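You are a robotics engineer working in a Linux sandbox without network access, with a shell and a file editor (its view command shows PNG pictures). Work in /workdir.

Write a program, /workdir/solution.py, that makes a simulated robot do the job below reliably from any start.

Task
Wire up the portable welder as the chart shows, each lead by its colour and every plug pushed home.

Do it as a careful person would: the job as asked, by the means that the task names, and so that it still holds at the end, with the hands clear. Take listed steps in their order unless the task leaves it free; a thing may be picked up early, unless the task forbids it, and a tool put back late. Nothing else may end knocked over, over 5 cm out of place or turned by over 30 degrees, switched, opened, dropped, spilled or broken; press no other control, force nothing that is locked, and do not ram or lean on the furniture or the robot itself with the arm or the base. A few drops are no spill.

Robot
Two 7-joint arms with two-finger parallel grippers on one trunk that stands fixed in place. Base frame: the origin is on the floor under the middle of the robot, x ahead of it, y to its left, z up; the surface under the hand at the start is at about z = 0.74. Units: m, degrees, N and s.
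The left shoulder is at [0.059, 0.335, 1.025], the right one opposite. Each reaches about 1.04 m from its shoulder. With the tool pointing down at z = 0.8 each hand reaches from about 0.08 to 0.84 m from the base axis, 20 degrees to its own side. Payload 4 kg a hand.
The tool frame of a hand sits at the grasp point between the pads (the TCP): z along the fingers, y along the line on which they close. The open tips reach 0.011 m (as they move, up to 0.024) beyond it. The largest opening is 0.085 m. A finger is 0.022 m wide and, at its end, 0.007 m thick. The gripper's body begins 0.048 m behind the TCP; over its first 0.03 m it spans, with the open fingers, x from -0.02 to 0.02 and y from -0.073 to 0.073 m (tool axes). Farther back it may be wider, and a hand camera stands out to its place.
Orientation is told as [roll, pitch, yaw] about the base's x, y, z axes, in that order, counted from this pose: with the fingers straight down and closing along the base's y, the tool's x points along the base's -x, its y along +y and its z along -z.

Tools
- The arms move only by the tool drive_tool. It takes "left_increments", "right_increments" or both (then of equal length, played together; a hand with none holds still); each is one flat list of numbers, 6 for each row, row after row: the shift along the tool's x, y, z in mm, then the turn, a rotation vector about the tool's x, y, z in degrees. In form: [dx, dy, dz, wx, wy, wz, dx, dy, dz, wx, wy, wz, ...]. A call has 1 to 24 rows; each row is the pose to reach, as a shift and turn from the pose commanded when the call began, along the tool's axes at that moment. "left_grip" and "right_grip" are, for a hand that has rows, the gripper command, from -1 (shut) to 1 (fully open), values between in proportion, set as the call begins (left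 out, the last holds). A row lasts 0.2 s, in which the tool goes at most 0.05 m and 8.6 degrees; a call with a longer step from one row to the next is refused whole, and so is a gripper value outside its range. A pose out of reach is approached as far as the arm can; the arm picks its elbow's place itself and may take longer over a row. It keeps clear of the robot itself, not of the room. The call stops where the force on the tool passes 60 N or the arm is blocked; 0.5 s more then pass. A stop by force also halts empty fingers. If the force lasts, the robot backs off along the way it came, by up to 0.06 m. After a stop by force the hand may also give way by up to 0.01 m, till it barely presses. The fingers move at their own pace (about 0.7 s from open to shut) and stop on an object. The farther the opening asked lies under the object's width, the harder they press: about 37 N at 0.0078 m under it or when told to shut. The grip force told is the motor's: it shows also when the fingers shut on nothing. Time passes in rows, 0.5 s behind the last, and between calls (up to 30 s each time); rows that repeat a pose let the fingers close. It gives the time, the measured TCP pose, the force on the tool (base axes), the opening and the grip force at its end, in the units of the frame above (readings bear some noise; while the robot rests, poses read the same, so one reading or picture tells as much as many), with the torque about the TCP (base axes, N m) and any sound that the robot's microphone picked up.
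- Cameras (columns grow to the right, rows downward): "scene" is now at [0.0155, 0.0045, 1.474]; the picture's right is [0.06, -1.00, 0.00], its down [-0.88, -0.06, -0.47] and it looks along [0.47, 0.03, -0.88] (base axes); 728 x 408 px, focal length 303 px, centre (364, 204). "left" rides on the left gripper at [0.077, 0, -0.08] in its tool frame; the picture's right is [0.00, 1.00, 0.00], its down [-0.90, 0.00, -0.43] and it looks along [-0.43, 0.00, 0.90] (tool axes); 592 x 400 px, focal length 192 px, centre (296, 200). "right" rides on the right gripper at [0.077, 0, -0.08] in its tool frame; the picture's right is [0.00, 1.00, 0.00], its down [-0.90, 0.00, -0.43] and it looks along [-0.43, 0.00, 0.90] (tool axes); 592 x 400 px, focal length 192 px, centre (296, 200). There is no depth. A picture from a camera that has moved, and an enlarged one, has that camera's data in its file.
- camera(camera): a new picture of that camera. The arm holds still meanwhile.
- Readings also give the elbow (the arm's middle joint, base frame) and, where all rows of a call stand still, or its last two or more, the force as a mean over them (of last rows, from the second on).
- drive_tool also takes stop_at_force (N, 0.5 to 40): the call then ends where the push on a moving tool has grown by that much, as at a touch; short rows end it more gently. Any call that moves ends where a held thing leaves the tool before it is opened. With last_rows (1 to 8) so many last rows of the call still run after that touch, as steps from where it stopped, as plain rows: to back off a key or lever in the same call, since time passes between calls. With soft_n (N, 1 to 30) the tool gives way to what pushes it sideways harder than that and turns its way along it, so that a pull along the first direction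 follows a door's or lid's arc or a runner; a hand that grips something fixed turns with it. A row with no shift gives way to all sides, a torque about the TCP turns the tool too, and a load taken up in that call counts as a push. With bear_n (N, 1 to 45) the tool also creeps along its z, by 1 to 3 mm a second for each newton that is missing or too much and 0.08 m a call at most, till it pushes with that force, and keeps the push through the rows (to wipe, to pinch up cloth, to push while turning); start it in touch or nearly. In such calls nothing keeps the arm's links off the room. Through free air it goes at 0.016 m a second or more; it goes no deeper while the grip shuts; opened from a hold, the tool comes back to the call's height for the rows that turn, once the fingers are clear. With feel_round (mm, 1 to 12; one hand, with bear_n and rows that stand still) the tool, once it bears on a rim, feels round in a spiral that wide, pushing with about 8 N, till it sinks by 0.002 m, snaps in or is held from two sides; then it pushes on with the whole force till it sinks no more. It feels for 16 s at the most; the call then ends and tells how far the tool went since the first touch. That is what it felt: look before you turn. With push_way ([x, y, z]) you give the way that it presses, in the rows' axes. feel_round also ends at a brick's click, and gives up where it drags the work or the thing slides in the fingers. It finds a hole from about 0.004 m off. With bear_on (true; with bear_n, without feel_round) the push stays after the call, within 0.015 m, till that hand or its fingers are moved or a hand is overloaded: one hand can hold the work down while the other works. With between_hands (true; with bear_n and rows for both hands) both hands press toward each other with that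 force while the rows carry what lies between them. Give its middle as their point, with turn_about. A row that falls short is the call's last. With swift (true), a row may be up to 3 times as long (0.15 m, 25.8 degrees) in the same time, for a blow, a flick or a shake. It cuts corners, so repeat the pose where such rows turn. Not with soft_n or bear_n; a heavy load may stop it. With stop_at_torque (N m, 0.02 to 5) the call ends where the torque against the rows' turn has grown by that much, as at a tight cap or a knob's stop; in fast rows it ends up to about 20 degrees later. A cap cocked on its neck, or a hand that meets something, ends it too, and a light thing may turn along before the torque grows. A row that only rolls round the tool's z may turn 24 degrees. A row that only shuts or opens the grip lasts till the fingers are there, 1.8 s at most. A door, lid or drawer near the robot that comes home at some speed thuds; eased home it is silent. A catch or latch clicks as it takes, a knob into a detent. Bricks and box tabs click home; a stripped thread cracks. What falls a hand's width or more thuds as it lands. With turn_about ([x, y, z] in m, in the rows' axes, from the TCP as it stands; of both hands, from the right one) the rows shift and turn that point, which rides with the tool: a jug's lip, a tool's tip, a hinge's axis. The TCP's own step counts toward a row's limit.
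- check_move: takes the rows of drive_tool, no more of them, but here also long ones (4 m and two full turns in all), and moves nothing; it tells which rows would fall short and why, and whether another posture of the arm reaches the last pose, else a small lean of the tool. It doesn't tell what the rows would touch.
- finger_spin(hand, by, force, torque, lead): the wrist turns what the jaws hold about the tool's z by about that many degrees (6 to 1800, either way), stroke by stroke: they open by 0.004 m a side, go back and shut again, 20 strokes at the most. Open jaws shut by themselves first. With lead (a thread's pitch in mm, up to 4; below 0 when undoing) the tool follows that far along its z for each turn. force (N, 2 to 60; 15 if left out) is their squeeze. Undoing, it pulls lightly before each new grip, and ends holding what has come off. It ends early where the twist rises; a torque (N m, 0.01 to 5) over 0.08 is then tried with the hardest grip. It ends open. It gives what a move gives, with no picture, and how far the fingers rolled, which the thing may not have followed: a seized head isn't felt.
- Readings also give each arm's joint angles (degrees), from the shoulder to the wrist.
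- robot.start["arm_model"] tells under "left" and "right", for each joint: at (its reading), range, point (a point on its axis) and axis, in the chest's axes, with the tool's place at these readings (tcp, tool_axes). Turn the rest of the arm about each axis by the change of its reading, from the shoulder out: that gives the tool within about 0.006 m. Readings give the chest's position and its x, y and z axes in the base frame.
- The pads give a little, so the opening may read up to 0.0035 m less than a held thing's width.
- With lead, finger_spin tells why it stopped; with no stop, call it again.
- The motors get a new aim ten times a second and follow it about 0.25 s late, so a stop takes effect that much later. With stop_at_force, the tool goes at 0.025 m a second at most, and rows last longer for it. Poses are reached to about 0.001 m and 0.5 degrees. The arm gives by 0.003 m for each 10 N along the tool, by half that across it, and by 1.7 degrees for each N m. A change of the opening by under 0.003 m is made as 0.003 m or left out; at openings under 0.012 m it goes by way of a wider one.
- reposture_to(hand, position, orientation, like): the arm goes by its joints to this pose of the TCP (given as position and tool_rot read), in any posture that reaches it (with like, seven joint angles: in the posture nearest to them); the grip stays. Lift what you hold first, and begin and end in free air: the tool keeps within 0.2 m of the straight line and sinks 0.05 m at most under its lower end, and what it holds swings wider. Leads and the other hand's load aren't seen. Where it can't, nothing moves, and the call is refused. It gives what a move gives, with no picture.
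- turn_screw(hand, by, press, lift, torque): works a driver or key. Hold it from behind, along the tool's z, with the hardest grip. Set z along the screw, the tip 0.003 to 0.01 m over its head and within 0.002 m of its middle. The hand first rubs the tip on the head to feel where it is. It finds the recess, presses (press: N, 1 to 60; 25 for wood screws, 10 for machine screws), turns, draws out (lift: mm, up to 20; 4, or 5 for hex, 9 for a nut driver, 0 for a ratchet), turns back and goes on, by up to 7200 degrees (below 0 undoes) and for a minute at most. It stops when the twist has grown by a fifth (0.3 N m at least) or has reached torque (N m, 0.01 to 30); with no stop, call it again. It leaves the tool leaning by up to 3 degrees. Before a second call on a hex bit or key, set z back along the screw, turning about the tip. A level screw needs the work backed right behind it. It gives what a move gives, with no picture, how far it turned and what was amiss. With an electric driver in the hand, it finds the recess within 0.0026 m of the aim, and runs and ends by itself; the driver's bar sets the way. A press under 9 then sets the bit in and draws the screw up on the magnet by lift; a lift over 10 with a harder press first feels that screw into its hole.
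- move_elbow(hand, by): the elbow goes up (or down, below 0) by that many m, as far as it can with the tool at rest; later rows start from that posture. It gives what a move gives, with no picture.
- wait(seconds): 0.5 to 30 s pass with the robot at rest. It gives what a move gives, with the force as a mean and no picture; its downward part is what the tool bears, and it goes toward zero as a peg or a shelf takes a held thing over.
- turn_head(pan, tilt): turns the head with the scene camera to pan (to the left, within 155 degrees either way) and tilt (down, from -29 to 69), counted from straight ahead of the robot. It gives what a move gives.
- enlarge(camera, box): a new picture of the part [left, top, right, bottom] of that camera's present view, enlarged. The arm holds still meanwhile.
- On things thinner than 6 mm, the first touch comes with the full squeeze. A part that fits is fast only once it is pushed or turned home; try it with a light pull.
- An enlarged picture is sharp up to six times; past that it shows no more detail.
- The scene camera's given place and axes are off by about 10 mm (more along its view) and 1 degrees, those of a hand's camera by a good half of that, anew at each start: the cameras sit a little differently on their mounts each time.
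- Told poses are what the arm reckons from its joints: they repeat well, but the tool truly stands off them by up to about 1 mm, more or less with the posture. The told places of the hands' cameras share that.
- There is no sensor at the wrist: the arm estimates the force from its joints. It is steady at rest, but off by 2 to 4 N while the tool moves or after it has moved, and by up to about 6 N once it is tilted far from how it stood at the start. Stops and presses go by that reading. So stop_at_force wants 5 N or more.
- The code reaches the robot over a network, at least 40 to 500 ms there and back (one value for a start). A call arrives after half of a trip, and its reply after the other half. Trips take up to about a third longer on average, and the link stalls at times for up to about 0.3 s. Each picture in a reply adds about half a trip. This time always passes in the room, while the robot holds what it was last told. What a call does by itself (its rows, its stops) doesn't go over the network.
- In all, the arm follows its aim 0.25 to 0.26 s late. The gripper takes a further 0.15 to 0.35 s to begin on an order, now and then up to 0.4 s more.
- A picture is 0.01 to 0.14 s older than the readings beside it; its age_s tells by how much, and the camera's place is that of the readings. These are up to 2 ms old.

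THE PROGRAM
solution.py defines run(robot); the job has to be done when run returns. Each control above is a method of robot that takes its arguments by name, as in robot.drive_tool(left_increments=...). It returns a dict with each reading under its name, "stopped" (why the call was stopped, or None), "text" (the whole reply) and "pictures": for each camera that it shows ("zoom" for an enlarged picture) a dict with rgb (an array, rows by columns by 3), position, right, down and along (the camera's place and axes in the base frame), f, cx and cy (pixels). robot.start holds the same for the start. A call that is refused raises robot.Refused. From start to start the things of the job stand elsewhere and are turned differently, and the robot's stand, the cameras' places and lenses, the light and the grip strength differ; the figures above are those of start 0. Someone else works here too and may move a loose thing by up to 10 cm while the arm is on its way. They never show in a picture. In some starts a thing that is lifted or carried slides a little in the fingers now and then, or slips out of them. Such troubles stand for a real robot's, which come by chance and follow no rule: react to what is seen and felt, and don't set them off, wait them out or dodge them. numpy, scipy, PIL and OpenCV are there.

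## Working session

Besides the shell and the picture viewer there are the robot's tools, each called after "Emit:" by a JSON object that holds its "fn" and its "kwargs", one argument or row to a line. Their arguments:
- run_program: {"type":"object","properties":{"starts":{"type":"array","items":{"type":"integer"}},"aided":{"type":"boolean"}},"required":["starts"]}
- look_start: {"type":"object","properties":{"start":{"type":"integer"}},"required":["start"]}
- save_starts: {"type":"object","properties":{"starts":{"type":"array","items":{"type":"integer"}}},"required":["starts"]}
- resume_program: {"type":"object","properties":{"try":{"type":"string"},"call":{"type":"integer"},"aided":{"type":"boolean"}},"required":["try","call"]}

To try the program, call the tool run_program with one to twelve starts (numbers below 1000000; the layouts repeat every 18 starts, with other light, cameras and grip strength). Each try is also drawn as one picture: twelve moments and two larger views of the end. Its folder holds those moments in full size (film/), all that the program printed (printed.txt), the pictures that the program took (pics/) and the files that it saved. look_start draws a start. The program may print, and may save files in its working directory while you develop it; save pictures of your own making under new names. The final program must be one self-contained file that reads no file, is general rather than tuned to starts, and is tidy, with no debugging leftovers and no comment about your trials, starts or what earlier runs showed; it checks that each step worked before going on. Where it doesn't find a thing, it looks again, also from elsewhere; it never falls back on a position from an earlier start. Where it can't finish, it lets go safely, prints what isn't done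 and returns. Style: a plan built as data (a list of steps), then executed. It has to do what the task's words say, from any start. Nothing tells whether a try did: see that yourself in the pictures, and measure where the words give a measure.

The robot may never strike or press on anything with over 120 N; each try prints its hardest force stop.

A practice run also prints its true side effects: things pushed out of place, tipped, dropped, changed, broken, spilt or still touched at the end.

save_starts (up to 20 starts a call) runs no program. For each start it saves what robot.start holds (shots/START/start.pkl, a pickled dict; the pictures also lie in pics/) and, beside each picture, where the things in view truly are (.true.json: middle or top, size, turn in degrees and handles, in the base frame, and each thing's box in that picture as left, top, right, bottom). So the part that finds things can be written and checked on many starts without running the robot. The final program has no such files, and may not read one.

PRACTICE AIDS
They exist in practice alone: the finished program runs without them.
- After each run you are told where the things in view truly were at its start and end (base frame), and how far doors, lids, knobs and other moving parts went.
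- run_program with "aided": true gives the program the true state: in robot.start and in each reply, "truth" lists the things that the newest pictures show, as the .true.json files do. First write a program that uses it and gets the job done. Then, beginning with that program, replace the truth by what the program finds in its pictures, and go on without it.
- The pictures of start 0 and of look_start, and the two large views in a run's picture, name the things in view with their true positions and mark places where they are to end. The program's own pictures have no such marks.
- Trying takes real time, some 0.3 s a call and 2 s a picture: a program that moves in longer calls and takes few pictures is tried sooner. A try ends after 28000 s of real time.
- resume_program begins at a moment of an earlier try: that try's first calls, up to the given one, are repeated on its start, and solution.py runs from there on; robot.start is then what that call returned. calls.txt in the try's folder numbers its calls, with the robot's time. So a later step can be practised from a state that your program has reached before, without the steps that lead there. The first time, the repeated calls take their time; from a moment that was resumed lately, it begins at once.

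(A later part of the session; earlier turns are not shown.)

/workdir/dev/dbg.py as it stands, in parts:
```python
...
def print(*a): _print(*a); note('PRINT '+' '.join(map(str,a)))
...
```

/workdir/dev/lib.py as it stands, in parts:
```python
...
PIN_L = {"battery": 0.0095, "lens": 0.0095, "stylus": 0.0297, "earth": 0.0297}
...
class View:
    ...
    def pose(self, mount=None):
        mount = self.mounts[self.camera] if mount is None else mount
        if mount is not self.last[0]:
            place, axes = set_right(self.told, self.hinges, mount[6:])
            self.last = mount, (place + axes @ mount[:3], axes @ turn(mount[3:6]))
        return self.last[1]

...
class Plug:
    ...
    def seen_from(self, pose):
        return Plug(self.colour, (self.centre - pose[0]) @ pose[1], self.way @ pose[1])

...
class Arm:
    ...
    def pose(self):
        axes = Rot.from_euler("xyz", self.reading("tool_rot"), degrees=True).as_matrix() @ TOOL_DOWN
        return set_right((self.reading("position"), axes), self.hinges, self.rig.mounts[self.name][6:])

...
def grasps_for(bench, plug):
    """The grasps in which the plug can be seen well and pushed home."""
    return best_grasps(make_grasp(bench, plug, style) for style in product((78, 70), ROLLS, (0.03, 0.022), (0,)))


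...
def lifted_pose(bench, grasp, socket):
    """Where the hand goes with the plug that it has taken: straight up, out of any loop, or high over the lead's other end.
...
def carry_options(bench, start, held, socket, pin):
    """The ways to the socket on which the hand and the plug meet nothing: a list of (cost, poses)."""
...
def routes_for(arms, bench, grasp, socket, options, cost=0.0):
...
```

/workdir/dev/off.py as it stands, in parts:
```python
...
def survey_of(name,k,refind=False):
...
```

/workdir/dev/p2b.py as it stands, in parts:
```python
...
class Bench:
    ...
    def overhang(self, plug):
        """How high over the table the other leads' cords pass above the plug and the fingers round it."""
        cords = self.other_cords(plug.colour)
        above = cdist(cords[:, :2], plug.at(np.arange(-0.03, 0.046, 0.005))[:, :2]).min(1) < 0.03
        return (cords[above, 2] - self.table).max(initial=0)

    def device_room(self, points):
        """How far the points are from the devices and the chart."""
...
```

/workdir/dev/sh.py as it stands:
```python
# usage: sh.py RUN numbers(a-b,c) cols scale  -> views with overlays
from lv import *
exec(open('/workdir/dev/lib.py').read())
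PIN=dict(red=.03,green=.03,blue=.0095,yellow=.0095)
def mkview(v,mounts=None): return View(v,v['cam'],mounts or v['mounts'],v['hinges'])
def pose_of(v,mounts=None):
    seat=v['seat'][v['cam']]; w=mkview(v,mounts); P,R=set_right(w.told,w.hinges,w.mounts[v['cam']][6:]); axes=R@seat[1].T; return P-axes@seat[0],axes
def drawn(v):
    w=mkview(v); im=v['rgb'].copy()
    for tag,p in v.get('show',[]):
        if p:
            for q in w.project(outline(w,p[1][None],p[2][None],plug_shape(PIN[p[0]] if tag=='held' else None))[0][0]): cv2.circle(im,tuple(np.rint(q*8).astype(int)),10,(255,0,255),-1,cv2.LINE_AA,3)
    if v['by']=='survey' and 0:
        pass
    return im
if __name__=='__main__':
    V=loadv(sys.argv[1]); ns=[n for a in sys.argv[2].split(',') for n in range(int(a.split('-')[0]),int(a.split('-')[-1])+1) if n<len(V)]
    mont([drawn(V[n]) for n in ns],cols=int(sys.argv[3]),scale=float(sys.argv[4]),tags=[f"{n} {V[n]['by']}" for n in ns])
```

```bash
cd /workdir/dev; cat p4.py
```

```text
# ---------------------------------------------------------------- planning

def hand_balls(opening):
    """Balls that cover the hand in its tool frame: their middles and radii. The first 12 are the fingers."""
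    w = opening / 2
    fours = [(0.007, w + 0.0035, 0.020, 0.004), (0.005, w + 0.0065, 0.009, 0.007), (0.005, w + 0.008, -0.004, 0.008),
             (0.008, w + 0.018, -0.022, 0.012), (0.005, w + 0.028, -0.043, 0.015), (0.004, 0.048, -0.066, 0.016)]
    balls = [(a * x, b * y, z, r) for x, y, z, r in fours for a in (-1, 1) for b in (-1, 1)]
    balls += [(x, b * y, z, r) for b in (-1, 1)
              for x, y, z, r in ((-0.04, 0.012, -0.102, 0.016), (-0.04, 0.012, -0.125, 0.016), (0.055, 0.025, -0.16, 0.025))]
    balls += [(0.075, 0, -0.095, 0.024), (0, 0, -0.09, 0.04)] + [(0, 0, z, 0.047) for z in (-0.13, -0.18, -0.23, -0.28)]
    return np.array(balls)[:, :3], np.array(balls)[:, 3]


def hand_room(bench, poses, opening, but=None):
    """The least gap, over the poses, between the hand and the things on the bench."""
    middles, radii = hand_balls(opening)
    points = np.array([position + middles @ axes.T for position, axes in poses])
    return min((bench.room(points, but) - radii).min(), (points[:, 12:, 2] - radii[12:]).min() - bench.table)


def backed_off(pose, by):
    return pose[0] - by * pose[1][:, 2], pose[1]


def raised(pose, by):
    return pose[0] + by * UP, pose[1]


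@dataclass
class Grasp:
    """How the open hand stands round a piece of a lead before it shuts.

    The piece is the plug or its cord, a length away from it, as it will lie between the shut pads.
    With a sense of -1 the piece's way points back along the lead.
    """
    plug: Plug
    piece: Plug
    style: tuple
    pose: tuple
    opening: float
    to_table: bool
    cost: float
    length: float = 0.0
    sense: int = 1


def grip_axes(way, slant, roll):
    """The tool's axes with the fingers at that angle to way, rolled round it from above; and the side they come to."""
    first, second = across(way)
    inward, slant = np.cos(rad(roll)) * second + np.sin(rad(roll)) * first, rad(slant)
    x, z = np.cos(slant) * inward - np.sin(slant) * way, np.sin(slant) * inward + np.cos(slant) * way
    return np.stack([x, np.cross(z, x), z], 1), inward


def make_grasp(bench, plug, style, piece=None, length=0.0, sense=1):
    """The grasp of that style on the plug or, just to pull it elsewhere, on a piece of the lead; None if it has no room.

    A style is the angle from the fingers to the piece's way, the roll round that way, the opening and the skew.
    """
    slant, roll, opening, skew = style
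    (piece, ahead), radius = (piece, 0.013) if piece else (plug, 0.007), CORD_R if length else BODY_R
    turned = Plug(plug.colour, piece.centre, turn(UP * rad(skew)) @ piece.way * sense)
    axes, inward = grip_axes(turned.way, slant, roll)
    tips = np.array([(a * PAD_HALF, b * (opening / 2 + 0.007), PAD_END) for a in (-1, 1) for b in (-1, 1)]) @ axes.T
    position = turned.at(ahead - tips[0] @ turned.way) + inward * (0.010 - tips[2] @ inward)
    sunk = bench.table + 0.0008 - (position + tips)[:, 2].min()
    lift = max(sunk, 0) / max(-inward[2], 0.05)
    if axes[2, 2] > -0.25 or abs(axes[2, 1]) > 0.8 or lift > 0.010 - 0.44 * radius:
        return None
    pose = (position - inward * lift, axes)
    room = hand_room(bench, [backed_off(pose, by) for by in (0, 0.015, 0.03, 0.06)], opening, None if length else plug)
    if room < 0.002:
        return None
    swept = max(-hand_room(bench, [pose], 2 * radius, None if length else plug), 0)
    own = finely(bench.cords.get(plug.colour, []))
    cords = np.r_[bench.other_cords(plug.colour), own[np.linalg.norm(np.cross(own - piece.centre, piece.way), axis=1) > 0.008]]
    cords = np.abs((cords - pose[0]) @ axes - [0, 0, PAD_END - 0.02])
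    caught = np.clip((np.array([PAD_HALF + 0.004, opening / 2 + 0.010, 0.024]) - cords).min(1) / 0.004, 0, 1)
    cost = (abs(slant - 78) / 25 + np.degrees(abs(np.arcsin(axes[2, 1]))) / 30 + abs(0.03 - opening) * 60 + abs(skew) / 80
            + min(max(lift - 0.004, 0) * 500, 1.5) + max(0.01 - room, 0) * 150 + 3 * caught.max(initial=0)
            + 400 * swept + 2 * sum(np.linalg.norm(piece.centre - place) < 0.008 for place in bench.failures))
    return Grasp(plug, turned, style, pose, opening, sunk > 0, cost, length, sense)


def best_grasps(grasps):
    return sorted((grasp for grasp in grasps if grasp), key=lambda grasp: grasp.cost)


def grasps_for(bench, plug):
    """The grasps in which the plug can be seen well and pushed home."""
    return best_grasps(make_grasp(bench, plug, style) for style in product((78, 70), ROLLS, (0.03, 0.022), (0,)))


def pinches_for(bench, plug, cord):
    """The grasps, on the plug or on its cord, that will do to pull it elsewhere.

    A hand that comes in low and askew needs less room beside a device; its pads then turn the piece to them.
    """
    pieces = [(0.0, plug)] + [(k * CORD_STEP, Plug(plug.colour, cord[k], unit(cord[k - 1] - cord[k + 1])))
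                              for k in range(5, min(len(cord) - 1, 36), 2)]
    other_end = finely(points[:25] for points in bench.cords[plug.colour] if points is not cord)
    (middle, yaw), grasps = bench.row(), []
    for (length, piece), sense in product(pieces, (1, -1)):
        styles = list(product((90, 70, 50), ROLLS, (0.03,) if length else (0.03, 0.022), (0,)))
        styles += [(slant, 0, (0.018 if length else 0.028) + 0.012 * abs(np.tan(rad(skew))), skew)
                   for skew in (25, -25, 40, -40, 52, -52) for slant in (60, 45)]
        for grasp in best_grasps(make_grasp(bench, plug, style, piece, length, sense) for style in styles)[:1 if length else 3]:
            crossed = length > 0 and np.linalg.norm(other_end - piece.centre, axis=1).min(initial=1) < 0.018
            grasp.cost += (0.5 * bool(length) + 30 * length + 40 * max((piece.centre - middle) @ level(yaw), 0)
                           + 2.5 * crossed + bench.pinches.count((plug.colour, length > 0)))
            grasps.append(grasp)
    return best_grasps(grasps)


def upright(way):
    """The least turn that points way straight down."""
    return unit(np.cross(way, -UP)) * np.arccos(np.clip(-way[2], -1, 1))


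def holding(held, centre, axes):
    """The tool's pose with these axes that has the held plug's middle at centre."""
    return centre - axes @ held.centre, axes


def lifted_pose(bench, grasp, socket):
    """Where the hand goes with the plug that it has taken: straight up, out of any loop, or high over the lead's other end.

    The latter lifts the cord off any plugs that it may lie behind, round which it would come taut.
    """
    plug = grasp.plug
    ends = [bench.sockets[other] for other, colour in bench.filled.items() if colour == plug.colour]
    posts = [bench.sockets[other] for other, colour in bench.filled.items() if colour != plug.colour]
    for end, post in product(ends, posts):
        if (post - end) @ (bench.sockets[socket] - end) < 0 and (plug.centre - post)[:2] @ unit((post - end)[:2]) > -0.03:
            out = unit(unit((plug.centre - end) * [1, 1, 0]) - level(bench.row()[1]))
            return holding(plug.seen_from(grasp.pose), end + 0.32 * UP + 0.15 * out, grasp.pose[1])
    return raised(grasp.pose, np.clip(bench.overhang(plug) + 0.07, LIFT, 0.23))


def closing_poses(held, start, end):
    """From the lookout to a pose over the socket: the plug comes in from the front and rights itself on the way."""
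    axes = start[1] @ turn(Rot.from_matrix(start[1].T @ end[1]).as_rotvec() / 2)
    centre = held.carried_to(end).centre - 0.03 * unit(end[1][:, 2] * [1, 1, 0])
    centre[2] = (centre[2] + held.carried_to(start).centre[2]) / 2
    return [holding(held, centre, axes), end]


def carry_poses(bench, start, held, socket, pin, style):
    """The way from start to a lookout before the socket, and three more poses from there until the plug is home.

    A style is the azimuth in which the fingers point at the end, the whole turns added, how late the hand
    pitches and the extra height. At the lookout the hand is still tipped down, which keeps the wrist off the trunk.
    """
    heading, turns, late, extra = style
    place, stood = bench.sockets[socket], turn(upright(start[1] @ held.way)) @ start[1]
    yaw = (heading - np.arctan2(stood[1, 2], stood[0, 2]) + np.pi) % (2 * np.pi) - np.pi
    yaw -= turns * 2 * np.pi * np.sign(yaw)
    pitch = Rot.from_matrix(turn(rad(30) * level(heading - yaw + np.pi / 2)) @ stood @ start[1].T).as_rotvec()
    begin, over = held.carried_to(start).centre, place + UP * (BODY_L / 2 + pin + 0.025)
    lookout = over - 0.06 * level(heading) + 0.05 * np.sign(begin[1] - place[1]) * level(heading + np.pi / 2)
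    lookout[2] = max(lookout[2], bench.table + 0.10) + extra / 2
    poses = [holding(held, begin + t * (lookout - begin) + UP * extra * np.sin(np.pi * t),
                     turn(UP * yaw * t) @ turn(pitch * t ** late) @ start[1]) for t in np.linspace(0, 1, 15)[1:]]
    over, home = (holding(held, centre, turn(UP * yaw) @ stood) for centre in (over, place + UP * BODY_L / 2))
    return poses + closing_poses(held, poses[-1], over) + [home]


def carry_options(bench, start, held, socket, pin):
    """The ways to the socket on which the hand and the plug meet nothing: a list of (cost, poses)."""
    options = []
    for offset, whole, late in product((0, 12, -12, 24, -24, 38, -38, 55, -55, 70, -70), (0, 1), (1, 4)):
        for extra in (0.0, 0.04, 0.09):
            poses = carry_poses(bench, start, held, socket, pin, (bench.yaws[socket[0]] + rad(offset), whole, late, extra))
            room = hand_room(bench, [backed_off(poses[-1], by) for by in (0, 0.02, 0.05)], 0.024)
            if room < 0.001:
                break
            tips = np.array([held.carried_to(pose).at(BODY_L / 2 + pin) for pose in poses[:-1]])
            if min(hand_room(bench, poses[2:-1], 0.014), bench.room(tips).min()) > 0.012:
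                options.append((abs(offset) / 60 + 1.5 * whole + 8 * extra + max(0.004 - room, 0) * 200, [start] + poses))
                break
    return options


def laying_points(centres, ways, length):
    """Where a cord is held, that far from a plug: with the plug hanging over its place, and with it laid there."""
    return (centres - ways * min(length, 0.03) + UP * (0.035 + 0.85 * length),
            centres - ways * min(length, 0.03 + 0.3 * length) + UP * 0.7 * max(length - 0.06, 0))


def laying_poses(bench, grasp, centre, way):
    """Lift what is gripped till the plug hangs over its new place, and lay that down."""
    held = grasp.piece.seen_from(grasp.pose)
    slope = rad(np.clip(600 * (grasp.length - 0.04), 0, 50))
    axes, _ = grip_axes((np.cos(slope) * way - np.sin(slope) * UP) * grasp.sense, grasp.style[0], 0)
    over, end = laying_points(centre, way, grasp.length)
    drawn = grasp.piece.centre - 0.025 * grasp.pose[1][:, 2]
    lifted = drawn + 0.2 * (over - drawn)
    lifted[2] = max(drawn[2], over[2])
    spin = Rot.from_matrix(axes @ grasp.pose[1].T).as_rotvec()
    poses = [holding(held, drawn, grasp.pose[1])]
    poses += [holding(held, lifted + t * (over - lifted), turn(spin * t) @ grasp.pose[1]) for t in np.linspace(0, 1, 6)]
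    last = holding(held, end, axes)
    last = raised(last, max(bench.table + 0.003 - PAD_END * axes[2, 2] + PAD_HALF * abs(axes[2, 0]) - last[0][2], 0))
    return poses + [raised(last, 0.01), last]


def laying_options(bench, grasp):
    """The ways to bring the plug, by that grasp, to a free place before the devices: a list of (cost, poses)."""
    plug, length, (middle, yaw) = grasp.plug, grasp.length, bench.row()
    out, aside, azimuth = np.array(list(product(np.arange(0.10, 0.181, 0.016), np.arange(-0.24, 0.25, 0.02), rad(np.arange(0, 360, 30))))).T
    centres = middle + UP * BODY_R - np.outer(out, level(yaw)) + np.outer(aside, level(yaw + np.pi / 2))
    ways = np.array([level(yaw + angle) for angle in azimuth])
    spots = centres[:, None] + np.array([-0.02, 0, 0.02])[:, None] * ways[:, None]
    others = [other.at(np.arange(-0.06, 0.045, 0.01)) for other in bench.loose if other is not plug]
    gap = cdist(spots.reshape(-1, 3), np.concatenate([bench.other_cords(plug.colour)] + others)).min(1, initial=1).reshape(-1, 3).min(1)
    cramped = np.maximum(0.08 + 0.15 * length - bench.device_room(spots).min(1), 0)
    swing = np.arccos(np.clip(ways @ grasp.piece.way * grasp.sense, -1, 1))
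    travel = np.linalg.norm(centres - plug.centre, axis=1)
    idle = (travel < 0.025) & (ways @ plug.way > 0.8)
    costs = (25 * np.maximum(0.045 - gap, 0) + 150 * np.maximum(0.03 - gap, 0) + 70 * cramped
             + 1.5 * np.maximum(np.cos(azimuth), 0) + 10 * travel + 0.6 * swing + 3 * idle)
    holds = np.array(laying_points(centres, ways, length))
    costs[(middle - holds[1]) @ level(yaw) > 0.19] = np.inf
    for socket in (socket for socket, colour in bench.filled.items() if colour == plug.colour):
        spans = holds - bench.sockets[socket] - UP * (BODY_L + BOOT_L)
        taut = np.linalg.norm(spans, axis=-1).max(0) > 0.8 * (CORD_L - length) - 0.02
        costs += np.where(taut, np.inf, (1 - (unit(spans[1] * [1, 1, 0]) * ways).sum(1)) * min(0.3 + 7 * length, 1))
    options = []
    for k in np.argsort(costs)[:60]:
        if np.isfinite(costs[k]) and len(options) < 8:
            poses = laying_poses(bench, grasp, centres[k], ways[k])
            if min(hand_room(bench, poses, 0.014, plug), hand_room(bench, poses[-1:], 0.03, plug)) > 0.002:
                options.append((costs[k], poses))
    return options


def strain(arm, bench, postures, routes):
    """Follow routes of equal length, each from its own posture. Gives a cost for each, infinite where one fails."""
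    positions, axes = (np.array([[pose[k] for pose in route] for route in routes]) for k in (0, 1))
    q, cost, other = postures, np.zeros(len(routes)), arm.shoulder[:2] * [1, -1]
    for step in range(positions.shape[1]):
        last, (q, miss, joints) = q, arm.chain.solve(q, positions[:, step], axes[:, step], rounds=4)
        limbs = np.concatenate([np.linspace(joints[:, a], joints[:, b], 4, axis=1) for a, b in ((2, 3), (3, 5), (5, 6))], 1)
        gaps = [np.linalg.norm(limbs[..., :2], axis=-1) - 0.08, bench.room(limbs) - 0.06, limbs[..., 2] - bench.table - 0.06,
                np.linalg.norm(limbs[..., :2] - other, axis=-1) - 0.12]
        gap, margin = np.min(gaps, axis=(0, 2)), arm.chain.margin(q)
        here = (np.maximum(18 - margin, 0) / 8 + np.maximum(0.05 - gap, 0) * 30
                + np.maximum(np.degrees(np.abs(q - last)).max(1) - 45, 0) / 20 + np.maximum(1.15 - joints[:, 3, 2], 0) * 5)
        cost = np.maximum(cost, np.where((miss > 0.003) | (margin < 3) | (gap < 0), np.inf, here))
    return cost


def entry_pose(arm, bench, grasp):
    """High over the plug, or as near to that as the arm easily reaches: there it may change its posture."""
    position, axes = backed_off(grasp.pose, 0.06)
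    position = np.array([min(position[0], bench.middle("welder")[0] - 0.05), position[1], bench.table + 0.32])
    away = (position - arm.shoulder) * [1, 1, 0]
    position -= unit(away) * max(np.linalg.norm(away) - 0.56, 0)
    return position, turn(upright(axes[:, 2])) @ axes


def postures_at(arm, pose):
    """A few elbow-up postures in which the arm reaches the pose."""
    bearing = arm.side * np.degrees(np.arctan2(*(pose[0] - arm.shoulder)[1::-1]))
    seeds = rad([[-bearing - swivel / 2, 25, swivel, 90, 0, 70, roll]
                 for swivel in (-110, -75, -40, 0, 40, 75, 110) for roll in (-120, 0, 120)])
    q, miss, _ = arm.chain.solve(seeds, *pose)
    kept = []
    for posture in q[(miss < 0.001) & (arm.chain.margin(q) > 5)]:
        if all(np.abs(posture - other).max() > rad(15) for other in kept):
            kept.append(posture)
    return kept


@dataclass
class Route:
    """One arm's whole way with one plug, from the entry pose on: to a socket or, with none, to a better place."""
    cost: float
    arm: object
    posture: np.ndarray
    entry: tuple
    grasp: Grasp
    socket: tuple
    picking: list
    carrying: list


def routes_for(arms, bench, grasp, socket, options, cost=0.0):
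    routes, lifting = [], between(grasp.pose, options[0][1][0], 0.12, 90)[:-1] if options else []
    for arm in arms:
        entry = entry_pose(arm, bench, grasp)
        picking = between(entry, backed_off(grasp.pose, 0.06), 0.15, 90) + [grasp.pose] + lifting
        tried = [Route(cost + grasp.cost + more, arm, posture, entry, grasp, socket, picking, poses)
                 for posture in postures_at(arm, entry) for more, poses in options]
        if tried:
            strains = strain(arm, bench, np.array([r.posture for r in tried]), [picking + r.carrying for r in tried])
            for route, more in zip(tried, strains):
                route.cost += more
            routes += [route for route in tried if np.isfinite(route.cost)]
    return routes


def plugging_routes(arms, bench, plugs, sockets, pin):
    """The routes that take one of the plugs to one of the sockets. A plug close to a device had better go first."""
    routes = []
    for plug in plugs:
        cramped = sum(max(0.08 - bench.device_room(other.centre), 0) for other in plugs if other is not plug)
        for grasp, socket in product(grasps_for(bench, plug)[:2], sockets):
            options = carry_options(bench, lifted_pose(bench, grasp, socket), plug.seen_from(grasp.pose), socket, pin)
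            distance = np.linalg.norm(bench.sockets[socket] - plug.centre)
            routes += routes_for(arms, bench, grasp, socket, options, 8 * distance + 120 * cramped + 10 * bench.overhang(plug))
    return routes


def fetching_routes(arms, bench, plugs):
    routes = []
    for plug in plugs:
        cord = min(bench.cords[plug.colour], key=lambda points: np.linalg.norm(points[0] - plug.centre))
        choices = (routes_for(arms, bench, grasp, None, laying_options(bench, grasp)) for grasp in pinches_for(bench, plug, cord)[:16])
        routes += sum(islice(filter(None, choices), 5), [])
    return routes


def sweeping_routes(arms, bench, socket, costs):
    """The routes on which the fingers come down astride a standing plug and slide past it toward one of the BEARINGS."""
    plug, routes = bench.seated(socket, bench.filled[socket]), []
    for k, turned in product(np.argsort(costs), (0, 180)):
        axes, middle = tool_axes(np.degrees(BEARINGS[k]) + turned), bench.sockets[socket] + UP * PAD_END
        start, end = ((middle + (edge - PAD_HALF) * level(BEARINGS[k]), axes) for edge in (-0.009, 0.015))
        poses = [end, raised(end, 0.02), (middle + UP * BODY_L, axes)]
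        if len(routes) < 40 and hand_room(bench, [raised(pose, 0.005) for pose in [start] + poses], 0.02) > 0:
            routes += routes_for(arms, bench, Grasp(plug, plug, (), start, 0.02, True, costs[k]), socket, [(0.0, poses)])
    return routes
```

```bash
cd /workdir/dev; sed -n 1,300p p5.py
```

```text
# ---------------------------------------------------------------- the job

class Job:
    """The steps of the plan. Each raises Trouble if it can't confirm its result."""

    def __init__(self, robot):
        self.rig = Rig(robot)
        self.arms = list(self.rig.arms.values())
        self.bench, self.chart, self.views = None, None, []

    # -- getting ready

    def park(self, arm):
        """Put the open hand aside, where its camera looks along the row of devices."""
        pose = (np.array([0.36, 0.50 * arm.side, 1.08]), tool_axes(90 * arm.side, -10))
        if self.bench:
            self.withdraw(arm)
            if arm.pose[0][2] < self.bench.table + CLEAR - 0.1:
                raise Trouble(f"the {arm.name} hand can't rise from the bench")
        if not (arm.is_at(pose) or arm.reposture(pose, PARKED)):
            arm.move((np.array([0.38, 0.15 * arm.side, 1.10]), turn(upright(arm.pose[1][:, 2])) @ arm.pose[1]))
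            if not arm.reposture(pose, PARKED):
                arm.go(pose)
        if arm.reading("gripper_width") < 0.08:
            arm.move(opening=0.085)

    def clear_the_view(self):
        for arm in self.arms:
            position, axes = arm.pose
            arm.move((np.array([0.38, arm.side * max(0.3, arm.side * position[1]), 1.10]), axes))
        for arm in self.arms:
            self.park(arm)
        self.rig.turn_head(pan=0, tilt=57)

    def find_welder(self):
        for x, y in product((0.48, 0.68, 0.3), (0, 0.25, -0.25)):
            guess = np.array([x, y, ROUGH_TABLE + SOCKET_HEIGHT["welder"]])
            row = socket_row(find_sockets(self.rig.look("scene", guess, 900), guess, 0.2, 0.3))
            if row is not None:
                return row
        raise Trouble("the welder's sockets are not to be seen")

    def measure_bench(self):
        """Look at the sockets with all cameras, and fit the cameras' mounts and the sockets' places together."""
        row = self.find_welder()
        middle = row.mean(0)
        views = [self.rig.look("scene", middle + [0, y, -0.03], 900) for y in (0.15, -0.15)]
        for arm in self.arms:
            views.append(self.rig.look(arm.name, middle + [0, 0.1 * arm.side, -0.03], 450))
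            for offset, azimuth, tilt in CALIBRATION_POSES:
                pose = (middle + offset, tool_axes(azimuth * arm.side, tilt))
                if arm.can_go(pose):
                    arm.go(pose)
                    views.append(self.rig.look(arm.name, middle, 260))
            arm.move((middle + [-0.13, 0.1 * arm.side, 0.25], tool_axes(0)))
            self.park(arm)
        rows = [(view, socket_row(find_sockets(view, middle, 0.06, 0.10))) for view in views]
        sightings = [(view, i, view.project(seen[i])) for view, seen in rows if seen is not None for i in range(4)]
        if any(sum(view.camera == hand for view, _, _ in sightings) < 12 for hand in HANDS):
            raise Trouble("a hand's camera did not see the welder's sockets")
        row, _ = adjust(self.rig.mounts, row, sightings)
        table = row[:, 2].mean() - SOCKET_HEIGHT["welder"]
        devices = name_devices(device_sockets(views, row, table), table)
        if len(devices) < len(PIN_L):
            raise Trouble(f"no socket found on the {', '.join(set(PIN_L) - set(devices))}")
        sightings += [(view, 4 + k, pixel) for k, (_, group) in enumerate(devices.values()) for view, pixel in group]
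        places, misses = adjust(self.rig.mounts, np.r_[row, [place for place, _ in devices.values()]], sightings)
        if np.median(misses) > 0.0015:
            raise Trouble("the pictures of the sockets do not agree")
        sockets = dict(zip([("welder", i) for i in range(4)] + [(device, 0) for device in devices], places))
        yaws = {"welder": row_yaw(places[:4])}
        yaws.update({device: device_yaw(views, device, sockets[device, 0], yaws["welder"]) for device in devices})
        self.bench = Bench(np.median([p[2] - SOCKET_HEIGHT[name] for (name, _), p in sockets.items()]), sockets, yaws)
        note("bench", table=self.bench.table, miss=1000 * np.median(misses), sockets=places[[0, 3, 4, 5, 6, 7], :2].ravel())

    def read_chart(self):
        behind = self.bench.middle("welder") + 0.27 * level(self.bench.yaws["welder"]) + 0.09 * UP
        for aside, focal in ((0, 800), (0, 600), (0.12, 800), (-0.12, 800)):
            self.chart = read_chart(self.rig.look("scene", behind + [0, aside, 0], focal))
            if self.chart:
                note("chart", chart=self.chart)
                return
        raise Trouble("the chart can't be read")

    def survey(self, closer=None):
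        """Look over the bench from the head, from both parked hands and, with closer, from that arm's hand nearby."""
        bench = self.bench
        for arm in self.arms:
            self.park(arm)
        middle = bench.middle("welder") + [-0.08, 0, -0.05]
        views = [self.rig.look("scene", middle, 640)]
        views += [self.rig.look(arm.name, middle + [0, 0.1 * arm.side, 0], 420) for arm in self.arms]
        if closer:
            for aside in (0.15, -0.05):
                closer.move((middle + [-0.12, aside * closer.side, 0.27], tool_axes(20 * closer.side, 35)))
                views.append(self.rig.look(closer.name, middle + [0, aside * closer.side, 0], 260))
            self.park(closer)
        for device in BLOCKS:
            before = bench.middle(device), bench.yaws[device]  #dev
            find_again(views, bench, device)
            if np.any(before[0] != bench.middle(device)): note("moved " + device, by=1000 * (bench.middle(device) - before[0]), yaw=np.degrees(bench.yaws[device] - before[1]))  #dev
        for socket in [socket for socket in bench.filled if has_come_out(views, bench, socket)]:
            note("out", socket=socket)
            del bench.filled[socket]
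        for socket in bench.filled:
            if stands_proud(views, bench, socket):
                note("stands proud", socket=socket)
                bench.doubtful.add(socket)
        bench.loose = []
        for colour in HUE:
            self.find_lead(views, colour)
        self.views = views

    def find_lead(self, views, colour):
        """Note where the lead's cord and its loose plugs lie. A plug found standing in its socket is left there."""
        bench = self.bench
        plugs = [bench.seated(socket, colour) for socket, owner in bench.filled.items() if owner == colour]
        found = find_plugs(views, colour, bench.table, plugs) if len(plugs) < 2 else []
        bench.cords[colour] = [trace_cord(views, plug, bench.table) for plug in plugs + found]
        for plug in found:
            sockets = [socket for socket in self.sockets_of(colour) if stands_in(plug, bench.sockets[socket])]
            if sockets:
                note("adopted", socket=sockets[0])
                bench.filled[sockets[0]] = colour
                bench.doubtful.add(sockets[0])
            else:
                bench.loose.append(plug)

    def lead_order(self):
        """The leads' colours: one that lies on another comes before it, else the one that will have less slack.

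        Slack falls in loops over the welder, where it would get under the plugs that follow.
        """
        cords, order = self.bench.cords, []
        rest = sorted(HUE, key=lambda colour: -np.linalg.norm(np.subtract(*map(self.bench.sockets.get, self.sockets_of(colour)))))
        while rest:
            order.append(min(rest, key=lambda lower: sum(lies_on(self.views[0], cords, upper, lower) for upper in rest if upper != lower)))
            rest.remove(order[-1])
        note("order", order=order)
        return order

    # -- one lead

    def sockets_of(self, colour):
        number, device = self.chart[colour]
        return [("welder", number), (device, 0)]

    def connect(self, colour):
        """Put both plugs of the lead into their sockets, looking over the bench after each move."""
        closer = None
        for attempt in range(ATTEMPTS + 1):
            if closer or not self.views:
                self.survey(closer)
            sockets = [socket for socket in self.sockets_of(colour) if socket not in self.bench.filled]
            if not sockets:
                return
            if attempt < ATTEMPTS:
                closer = None
                try:
                    self.follow(self.choose_route(colour, sockets, attempt))
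                except Trouble as trouble:
                    print(f"{colour} lead: {trouble}")
                    closer = self.arms[attempt % 2] if self.views else None
        raise Trouble(f"the {colour} lead is not connected after {ATTEMPTS} attempts")

    def choose_route(self, colour, sockets, attempt):
        """Pick a plug, a grasp and an arm, and bring that arm to the start of a route that it can follow.

        A plug stuck close to a device is pulled into the open while the lead's other end is still free.
        """
        plugs = [plug for plug in self.bench.loose if plug.colour == colour]
        note("plugs " + colour, **{f"p{i}": np.r_[p.centre, p.way, self.bench.device_room(p.centre)] for i, p in enumerate(plugs)})
        if not plugs:
            raise Trouble("no loose plug is to be seen")
        routes = plugging_routes(self.arms, self.bench, plugs, sockets, PIN_L[self.chart[colour][1]])
        easy = [route for route in routes if route.grasp.cost < 3 + attempt / 2]
        stuck = [plug for plug in plugs if len(plugs) == 2 and attempt < 3 and self.bench.device_room(plug.centre) < 0.06
                 and not any(route.grasp.plug is plug for route in easy)]
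        route = (self.enter(fetching_routes(self.arms, self.bench, stuck)) or self.enter(easy)
                 or self.enter(routes + fetching_routes(self.arms, self.bench, plugs)))
        if not route:
            raise Trouble("no way found to take a plug")
        return route

    def enter(self, routes):
        """The cheapest of the routes that its arm, once at the entry, can follow; None if many have failed."""
        tried = []
        for route in sorted(routes, key=lambda route: route.cost):
            arm = route.arm
            if len(tried) < 16 and sum(arm is a and np.abs(route.posture - q).max() < rad(10) for a, q in tried) < 3:
                tried.append((arm, route.posture))
                for other in self.arms:
                    if other is not arm:
                        self.park(other)
                if arm.reposture(route.entry, route.posture) and arm.can_go(*route.picking, *route.carrying):
                    note("route", arm=arm.name, socket=route.socket, style=np.array(route.grasp.style), s=route.grasp.length, at=route.grasp.piece.centre, gcost=route.grasp.cost, cost=route.cost, tried=len(tried))
                    return route
        return None

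    def follow(self, route):
        views, self.views = self.views, []
        try:
            route.arm.go(backed_off(route.grasp.pose, 0.06), opening=route.grasp.opening)
            if route.socket:
                self.plug_in(route.arm, self.look_closely(route.arm, route.grasp, views), route.socket)
            else:
                self.fetch(route.arm, route.grasp, route.carrying)
        except Trouble:
            self.bench.failures.append(route.grasp.piece.centre)
            raise
        finally:
            self.withdraw(route.arm)

    def fetch(self, arm, grasp, poses):
        """Pull a plug that can't be taken well, by its body or its cord, to a better place."""
        close = self.rig.look(arm.name, grasp.piece.centre, 400)
        note("pinch", show=(close, grasp.piece), goal=poses[-1][0])
        if close.coloured(grasp.piece.centre + 0.003 * np.vstack([np.eye(3), -np.eye(3)]), grasp.plug.colour).max() < 0.5:
            raise Trouble("it is not where it was seen")
        self.shut_on(arm, grasp)
        self.bench.pinches.append((grasp.plug.colour, grasp.length > 0))
        if arm.move(*poses[:-1], step=0.012, swing=6, stop_at_force=TUG):
            note("fetch tug")
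            poses = [grasp.pose]
        arm.move(poses[-1], step=0.004, stop_at_force=8)
        note("fetched", width=1000 * arm.reading("gripper_width"), F=arm.reading("ft_force"))
        arm.move(opening=0.03)
        arm.move(backed_off(arm.pose, 0.04), step=0.015)

    def plug_in(self, arm, grasp, socket):
        pin = PIN_L[self.chart[grasp.plug.colour][1]]
        held = self.take(arm, grasp)
        try:
            arm.go(raised(arm.pose, LIFT), lifted_pose(self.bench, grasp, socket), step=0.02, stop_at_force=TUG)
            note("lifted", z=arm.pose[0][2], F=arm.reading("ft_force"))
            for attempt in range(4):
                held = self.carry(arm, held, socket, pin)
                if self.find_socket(arm, held, socket, pin) and self.push_in(arm, held, socket, pin, attempt):
                    return
            raise Trouble("the pin does not find the hole")
        except Trouble:
            self.put_back(arm, grasp)
            raise

    def look_closely(self, arm, grasp, views):
        """The grasp, set by a look at the plug from the hand that hovers over it."""
        close = self.rig.look(arm.name, grasp.plug.centre, 700)
        plug, shares = fit_plug([close] + views, grasp.plug, spread=(np.eye(3) / 0.003, np.eye(3) / 0.15))
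        ahead, reverse = resemblance(close, plug.colour, np.tile(plug.centre, (2, 1)), np.array([plug.way, -plug.way]))
        note("close", moved=1000 * (plug.centre - grasp.plug.centre), way=plug.way, shares=shares, ahead=ahead, reverse=reverse, show=(close, plug))
        if shares[0] < 0.5 or ahead < max(0.5, reverse):
            raise Trouble("the plug is not where it was seen")
        self.bench.loose = [plug if other is grasp.plug else other for other in self.bench.loose]
        grasps = [g for g in grasps_for(self.bench, plug) if g.pose[1][:, 2] @ grasp.pose[1][:, 2] > 0.9]
        if not grasps:
            raise Trouble("the fingers have no room round the plug")
        return min(grasps, key=lambda g: g.cost - 0.3 * (g.style == grasp.style))

    def shut_on(self, arm, grasp):
        """Go down to the grasp, feeling for the table, and shut the fingers. Gives the tool's pose."""
        arm.go(backed_off(grasp.pose, 0.03), opening=grasp.opening)
        free = arm.reading("ft_force")
        stopped = arm.move(raised(grasp.pose, -0.002 * grasp.to_table), step=0.004, stop_at_force=8)
        push, short = arm.reading("ft_force") - free, arm.pose[0] - grasp.pose[0]
        note("touch", short=1000 * short, F=push, stopped=bool(stopped))
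        if short[2] > 0.0025:
            raise Trouble("the fingers met something on their way down")
        if stopped or push[2] > 2:
            arm.shift(UP * (0.0007 + 0.0003 * max(push[2], 0)))
        pose = arm.pose
        if arm.move(opening=0.0):
            arm.move(opening=grasp.opening)
            raise Trouble("the fingers met something as they shut")
        note("grip", style=grasp.style, width=1000 * arm.reading("gripper_width"), force=arm.reading("grasp_force"))
        return pose

    def take(self, arm, grasp):
        """Grip the plug. Gives its pose in the tool frame."""
        held = grasp.plug.seen_from(self.shut_on(arm, grasp))
        if not arm.holds_plug:
            arm.move(opening=grasp.opening)
            raise Trouble("the fingers did not shut cleanly on the plug")
        self.bench.loose = [plug for plug in self.bench.loose if plug.colour != held.colour]
        return Plug(held.colour, held.centre * [1, 0, 1], unit(held.way * [1, 0, 1]))

    def look_in_hand(self, arm, held, pin):
        """Where the plug now sits between the pads."""
        if not arm.holds_plug:
            raise Trouble("the plug has left the fingers")
        view = self.rig.look(arm.name, held.carried_to(arm.pose).at(pin / 2 - 0.005), 820)
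        pose = arm.pose_in(view)
        new, support = max((fit_held(view, pose, held, pin, trust) for trust in (0.5, 0.15)), key=lambda fit: fit[1])
        note("held", at=1000 * new.centre, by=1000 * (new.centre - held.centre), slant=np.degrees(np.arctan2(-new.way[0], new.way[2])), wy=new.way[1], support=support, show=(view, new.carried_to(pose)))
        if support < 0.33:
            raise Trouble("the plug can't be made out in the fingers")
        return new

    def carry(self, arm, held, socket, pin):
```

```bash
cd /workdir/dev; cat > d214.py <<'E'
from off import *
for k in (5,6,10,22):
    views,b,arms,n=survey_of('069_start214',k)
    plugs=[p for p in b.loose if p.colour=='blue']
    print('k',k,'filled',b.filled)
    for p in plugs:
        print(' plug',p.centre.round(3),p.way.round(2),'overhang',b.overhang(p),'room',b.device_room(p.centre))
        gs=grasps_for(b,p); print(' grasps',[(g.style,round(g.cost,2)) for g in gs[:4]])
        for g in gs[:2]:
            lp=lifted_pose(b,g,('lens',0)); print('  lifted',lp[0].round(3),'grasp',g.pose[0].round(3))
            opts=carry_options(b,lp,p.seen_from(g.pose),('lens',0),PIN_L['lens']); print('  options',len(opts))
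            rs=routes_for(arms,b,g,('lens',0),opts); print('  routes',len(rs),sorted((round(r.cost,2),r.arm.name) for r in rs)[:4])
print({k:v.round(3) for k,v in b.sockets.items()}, {k:round(np.degrees(v)) for k,v in b.yaws.items()})
E
python3 d214.py; grep -n "route\|plugs blue\|blue lead" ../runs/069_start214/log.txt | head -30
```

```text
k 5 filled {('welder', 2): 'green', ('earth', 0): 'green', ('welder', 1): 'yellow', ('battery', 0): 'yellow', ('welder', 0): 'blue'}
 plug [ 0.431 -0.039  0.747] [-0.99 -0.1   0.  ] overhang 0.0 room 0.11162760805330918
 grasps [((78, 0, 0.03, 0), np.float64(0.0)), ((78, 0, 0.022, 0), np.float64(0.48)), ((78, 8, 0.03, 0), np.float64(1.62)), ((78, -8, 0.03, 0), np.float64(1.62))]
  lifted [0.436 0.064 1.153] grasp [ 0.44  -0.038  0.767]
  options 24
  routes 0 []
  lifted [0.436 0.064 1.153] grasp [ 0.44  -0.038  0.767]
  options 24
  routes 0 []
k 6 filled {('welder', 2): 'green', ('earth', 0): 'green', ('welder', 1): 'yellow', ('battery', 0): 'yellow', ('welder', 0): 'blue'}
 plug [ 0.433 -0.015  0.748] [-0.99  0.09 -0.05] overhang 0.0 room 0.1121225503562015
 grasps [((78, 0, 0.03, 0), np.float64(0.0)), ((78, 0, 0.022, 0), np.float64(0.48)), ((70, 0, 0.03, 0), np.float64(0.85)), ((78, -8, 0.03, 0), np.float64(0.85))]
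  lifted [0.433 0.067 1.151] grasp [ 0.441 -0.016  0.766]
  options 24
  routes 0 []
  lifted [0.433 0.067 1.151] grasp [ 0.441 -0.016  0.766]
  options 24
  routes 0 []
k 10 filled {('welder', 2): 'green', ('earth', 0): 'green', ('welder', 1): 'yellow', ('battery', 0): 'yellow', ('welder', 0): 'blue'}
 plug [ 0.415 -0.029  0.747] [-0.99 -0.11  0.01] overhang 0.0 room 0.1291428725926466
 grasps [((78, 0, 0.03, 0), np.float64(0.0)), ((70, 0, 0.03, 0), np.float64(0.32)), ((78, 0, 0.022, 0), np.float64(0.48)), ((70, 0, 0.022, 0), np.float64(0.8))]
  lifted [0.434 0.07  1.153] grasp [ 0.424 -0.028  0.767]
  options 24
  routes 0 []
  lifted [0.437 0.07  1.153] grasp [ 0.427 -0.027  0.767]
  options 24
  routes 0 []
k 22 filled {('welder', 2): 'green', ('earth', 0): 'green', ('welder', 1): 'yellow', ('battery', 0): 'yellow', ('welder', 0): 'blue', ('welder', 3): 'red', ('stylus', 0): 'red'}
 plug [0.408 0.062 0.747] [-0.9   0.45  0.  ] overhang 0.0 room 0.13676840437308707
 grasps [((78, 0, 0.03, 0), np.float64(0.0)), ((70, 0, 0.03, 0), np.float64(0.32)), ((78, 0, 0.022, 0), np.float64(0.48)), ((70, 0, 0.022, 0), np.float64(0.8))]
  lifted [0.424 0.094 1.153] grasp [0.416 0.058 0.767]
  options 24
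  routes 0 []
  lifted [0.426 0.093 1.153] grasp [0.418 0.057 0.767]
  options 24
  routes 0 []
{('welder', 0): array([0.563, 0.127, 0.813]), ('welder', 1): array([0.571, 0.086, 0.813]), ('welder', 2): array([0.579, 0.045, 0.812]), ('welder', 3): array([0.587, 0.004, 0.813]), ('battery', 0): array([0.573, 0.33 , 0.792]), ('lens', 0): array([0.554, 0.234, 0.769]), ('stylus', 0): array([ 0.564, -0.096,  0.781]), ('earth', 0): array([ 0.559, -0.203,  0.781])} {'welder': 10, 'battery': -1, 'lens': 1, 'stylus': -3, 'earth': -3}
5:97 route arm=right socket=('welder', 2) style=[78 0.000 0.030 0.000] s=0.000 at=[0.391 -0.078 0.747] gcost=0.435 cost=2.7 tried=1
22:174 route arm=left socket=('earth', 0) style=[78 0.000 0.030 0.000] s=0.000 at=[0.377 -0.070 0.749] gcost=0.000 cost=2.4 tried=1
39:245 route arm=right socket=('welder', 1) style=[78 0.000 0.030 0.000] s=0.000 at=[0.389 0.207 0.748] gcost=0.355 cost=2.4 tried=1
65:325 route arm=right socket=('battery', 0) style=[78 -8.0 0.030 0.000] s=0.000 at=[0.445 0.157 0.747] gcost=2.8 cost=5.3 tried=1
92:395 plugs blue p0=[0.488 -0.068 0.747 -0.232 0.973 0.007 0.052] p1=[0.449 -0.078 0.747 -0.233 0.972 0.007 0.091]
93:407 route arm=right socket=('welder', 0) style=[78 0.000 0.022 0.000] s=0.000 at=[0.488 -0.068 0.747] gcost=0.878 cost=2.6 tried=1
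119:477 plugs blue p0=[0.431 -0.039 0.747 -0.994 -0.105 0.004 0.112]
120:490 route arm=left socket=None style=[70 0.000 0.030 0.000] s=0.000 at=[0.431 -0.039 0.747] gcost=0.320 cost=0.741 tried=1
125:524 plugs blue p0=[0.433 -0.015 0.748 -0.995 0.090 -0.046 0.112]
126:533 route arm=left socket=None style=[70 0.000 0.030 0.000] s=0.000 at=[0.433 -0.015 0.748] gcost=1.3 cost=1.7 tried=1
131:561 plugs blue p0=[0.425 -0.032 0.747 -0.999 -0.051 -0.001 0.119]
132:576 route arm=left socket=None style=[70 0.000 0.030 0.000] s=0.030 at=[0.455 -0.030 0.747] gcost=2.0 cost=2.5 tried=1
137:612 plugs blue p0=[0.409 -0.029 0.747 -0.997 -0.081 -0.002 0.135]
138:622 route arm=left socket=None style=[70 0.000 0.030 0.000] s=0.000 at=[0.409 -0.029 0.747] gcost=2.3 cost=2.7 tried=1
143:650 plugs blue p0=[0.386 -0.032 0.747 -0.995 -0.098 0.002 0.157]
144:664 route arm=left socket=None style=[90 0.000 0.030 0.000] s=0.030 at=[0.416 -0.029 0.747] gcost=3.0 cost=3.6 tried=1
149:700 plugs blue p0=[0.415 -0.029 0.747 -0.994 -0.110 0.007 0.129]
150:708 route arm=left socket=None style=[70 0.000 0.030 0.000] s=0.000 at=[0.415 -0.029 0.747] gcost=3.3 cost=3.8 tried=1
155:736 plugs blue p0=[0.402 -0.051 0.747 -0.975 -0.222 0.000 0.139]
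156:749 route arm=left socket=None style=[70 0.000 0.030 0.000] s=0.030 at=[0.431 -0.044 0.747] gcost=4.1 cost=4.5 tried=1
161:784 PRINT connect: the blue lead is not connected after 8 attempts 
163:794 route arm=left socket=('welder', 3) style=[78 -8.0 0.022 0.000] s=0.000 at=[0.485 0.071 0.747] gcost=1.9 cost=3.3 tried=1
180:857 route arm=left socket=('stylus', 0) style=[70 0.000 0.030 0.000] s=0.000 at=[0.435 0.053 0.749] gcost=0.320 cost=2.3 tried=1
196:935 plugs blue p0=[0.425 -0.026 0.747 -1.000 0.002 0.004 0.121]
197:944 route arm=left socket=None style=[70 0.000 0.030 0.000] s=0.000 at=[0.425 -0.026 0.747] gcost=4.3 cost=4.7 tried=1
202:973 plugs blue p0=[0.408 -0.030 0.747 -0.997 -0.075 0.005 0.136]
203:987 route arm=left socket=None style=[90 0.000 0.030 0.000] s=0.030 at=[0.438 -0.028 0.747] gcost=5.0 cost=5.5 tried=1
208:1024 plugs blue p0=[0.385 -0.012 0.748 -1.000 0.016 0.004 0.159]
209:1032 route arm=left socket=None style=[70 0.000 0.030 0.000] s=0.000 at=[0.385 -0.012 0.748] gcost=5.3 cost=5.7 tried=1
214:1061 plugs blue p0=[0.418 -0.013 0.747 -1.000 0.018 0.001 0.127]
```

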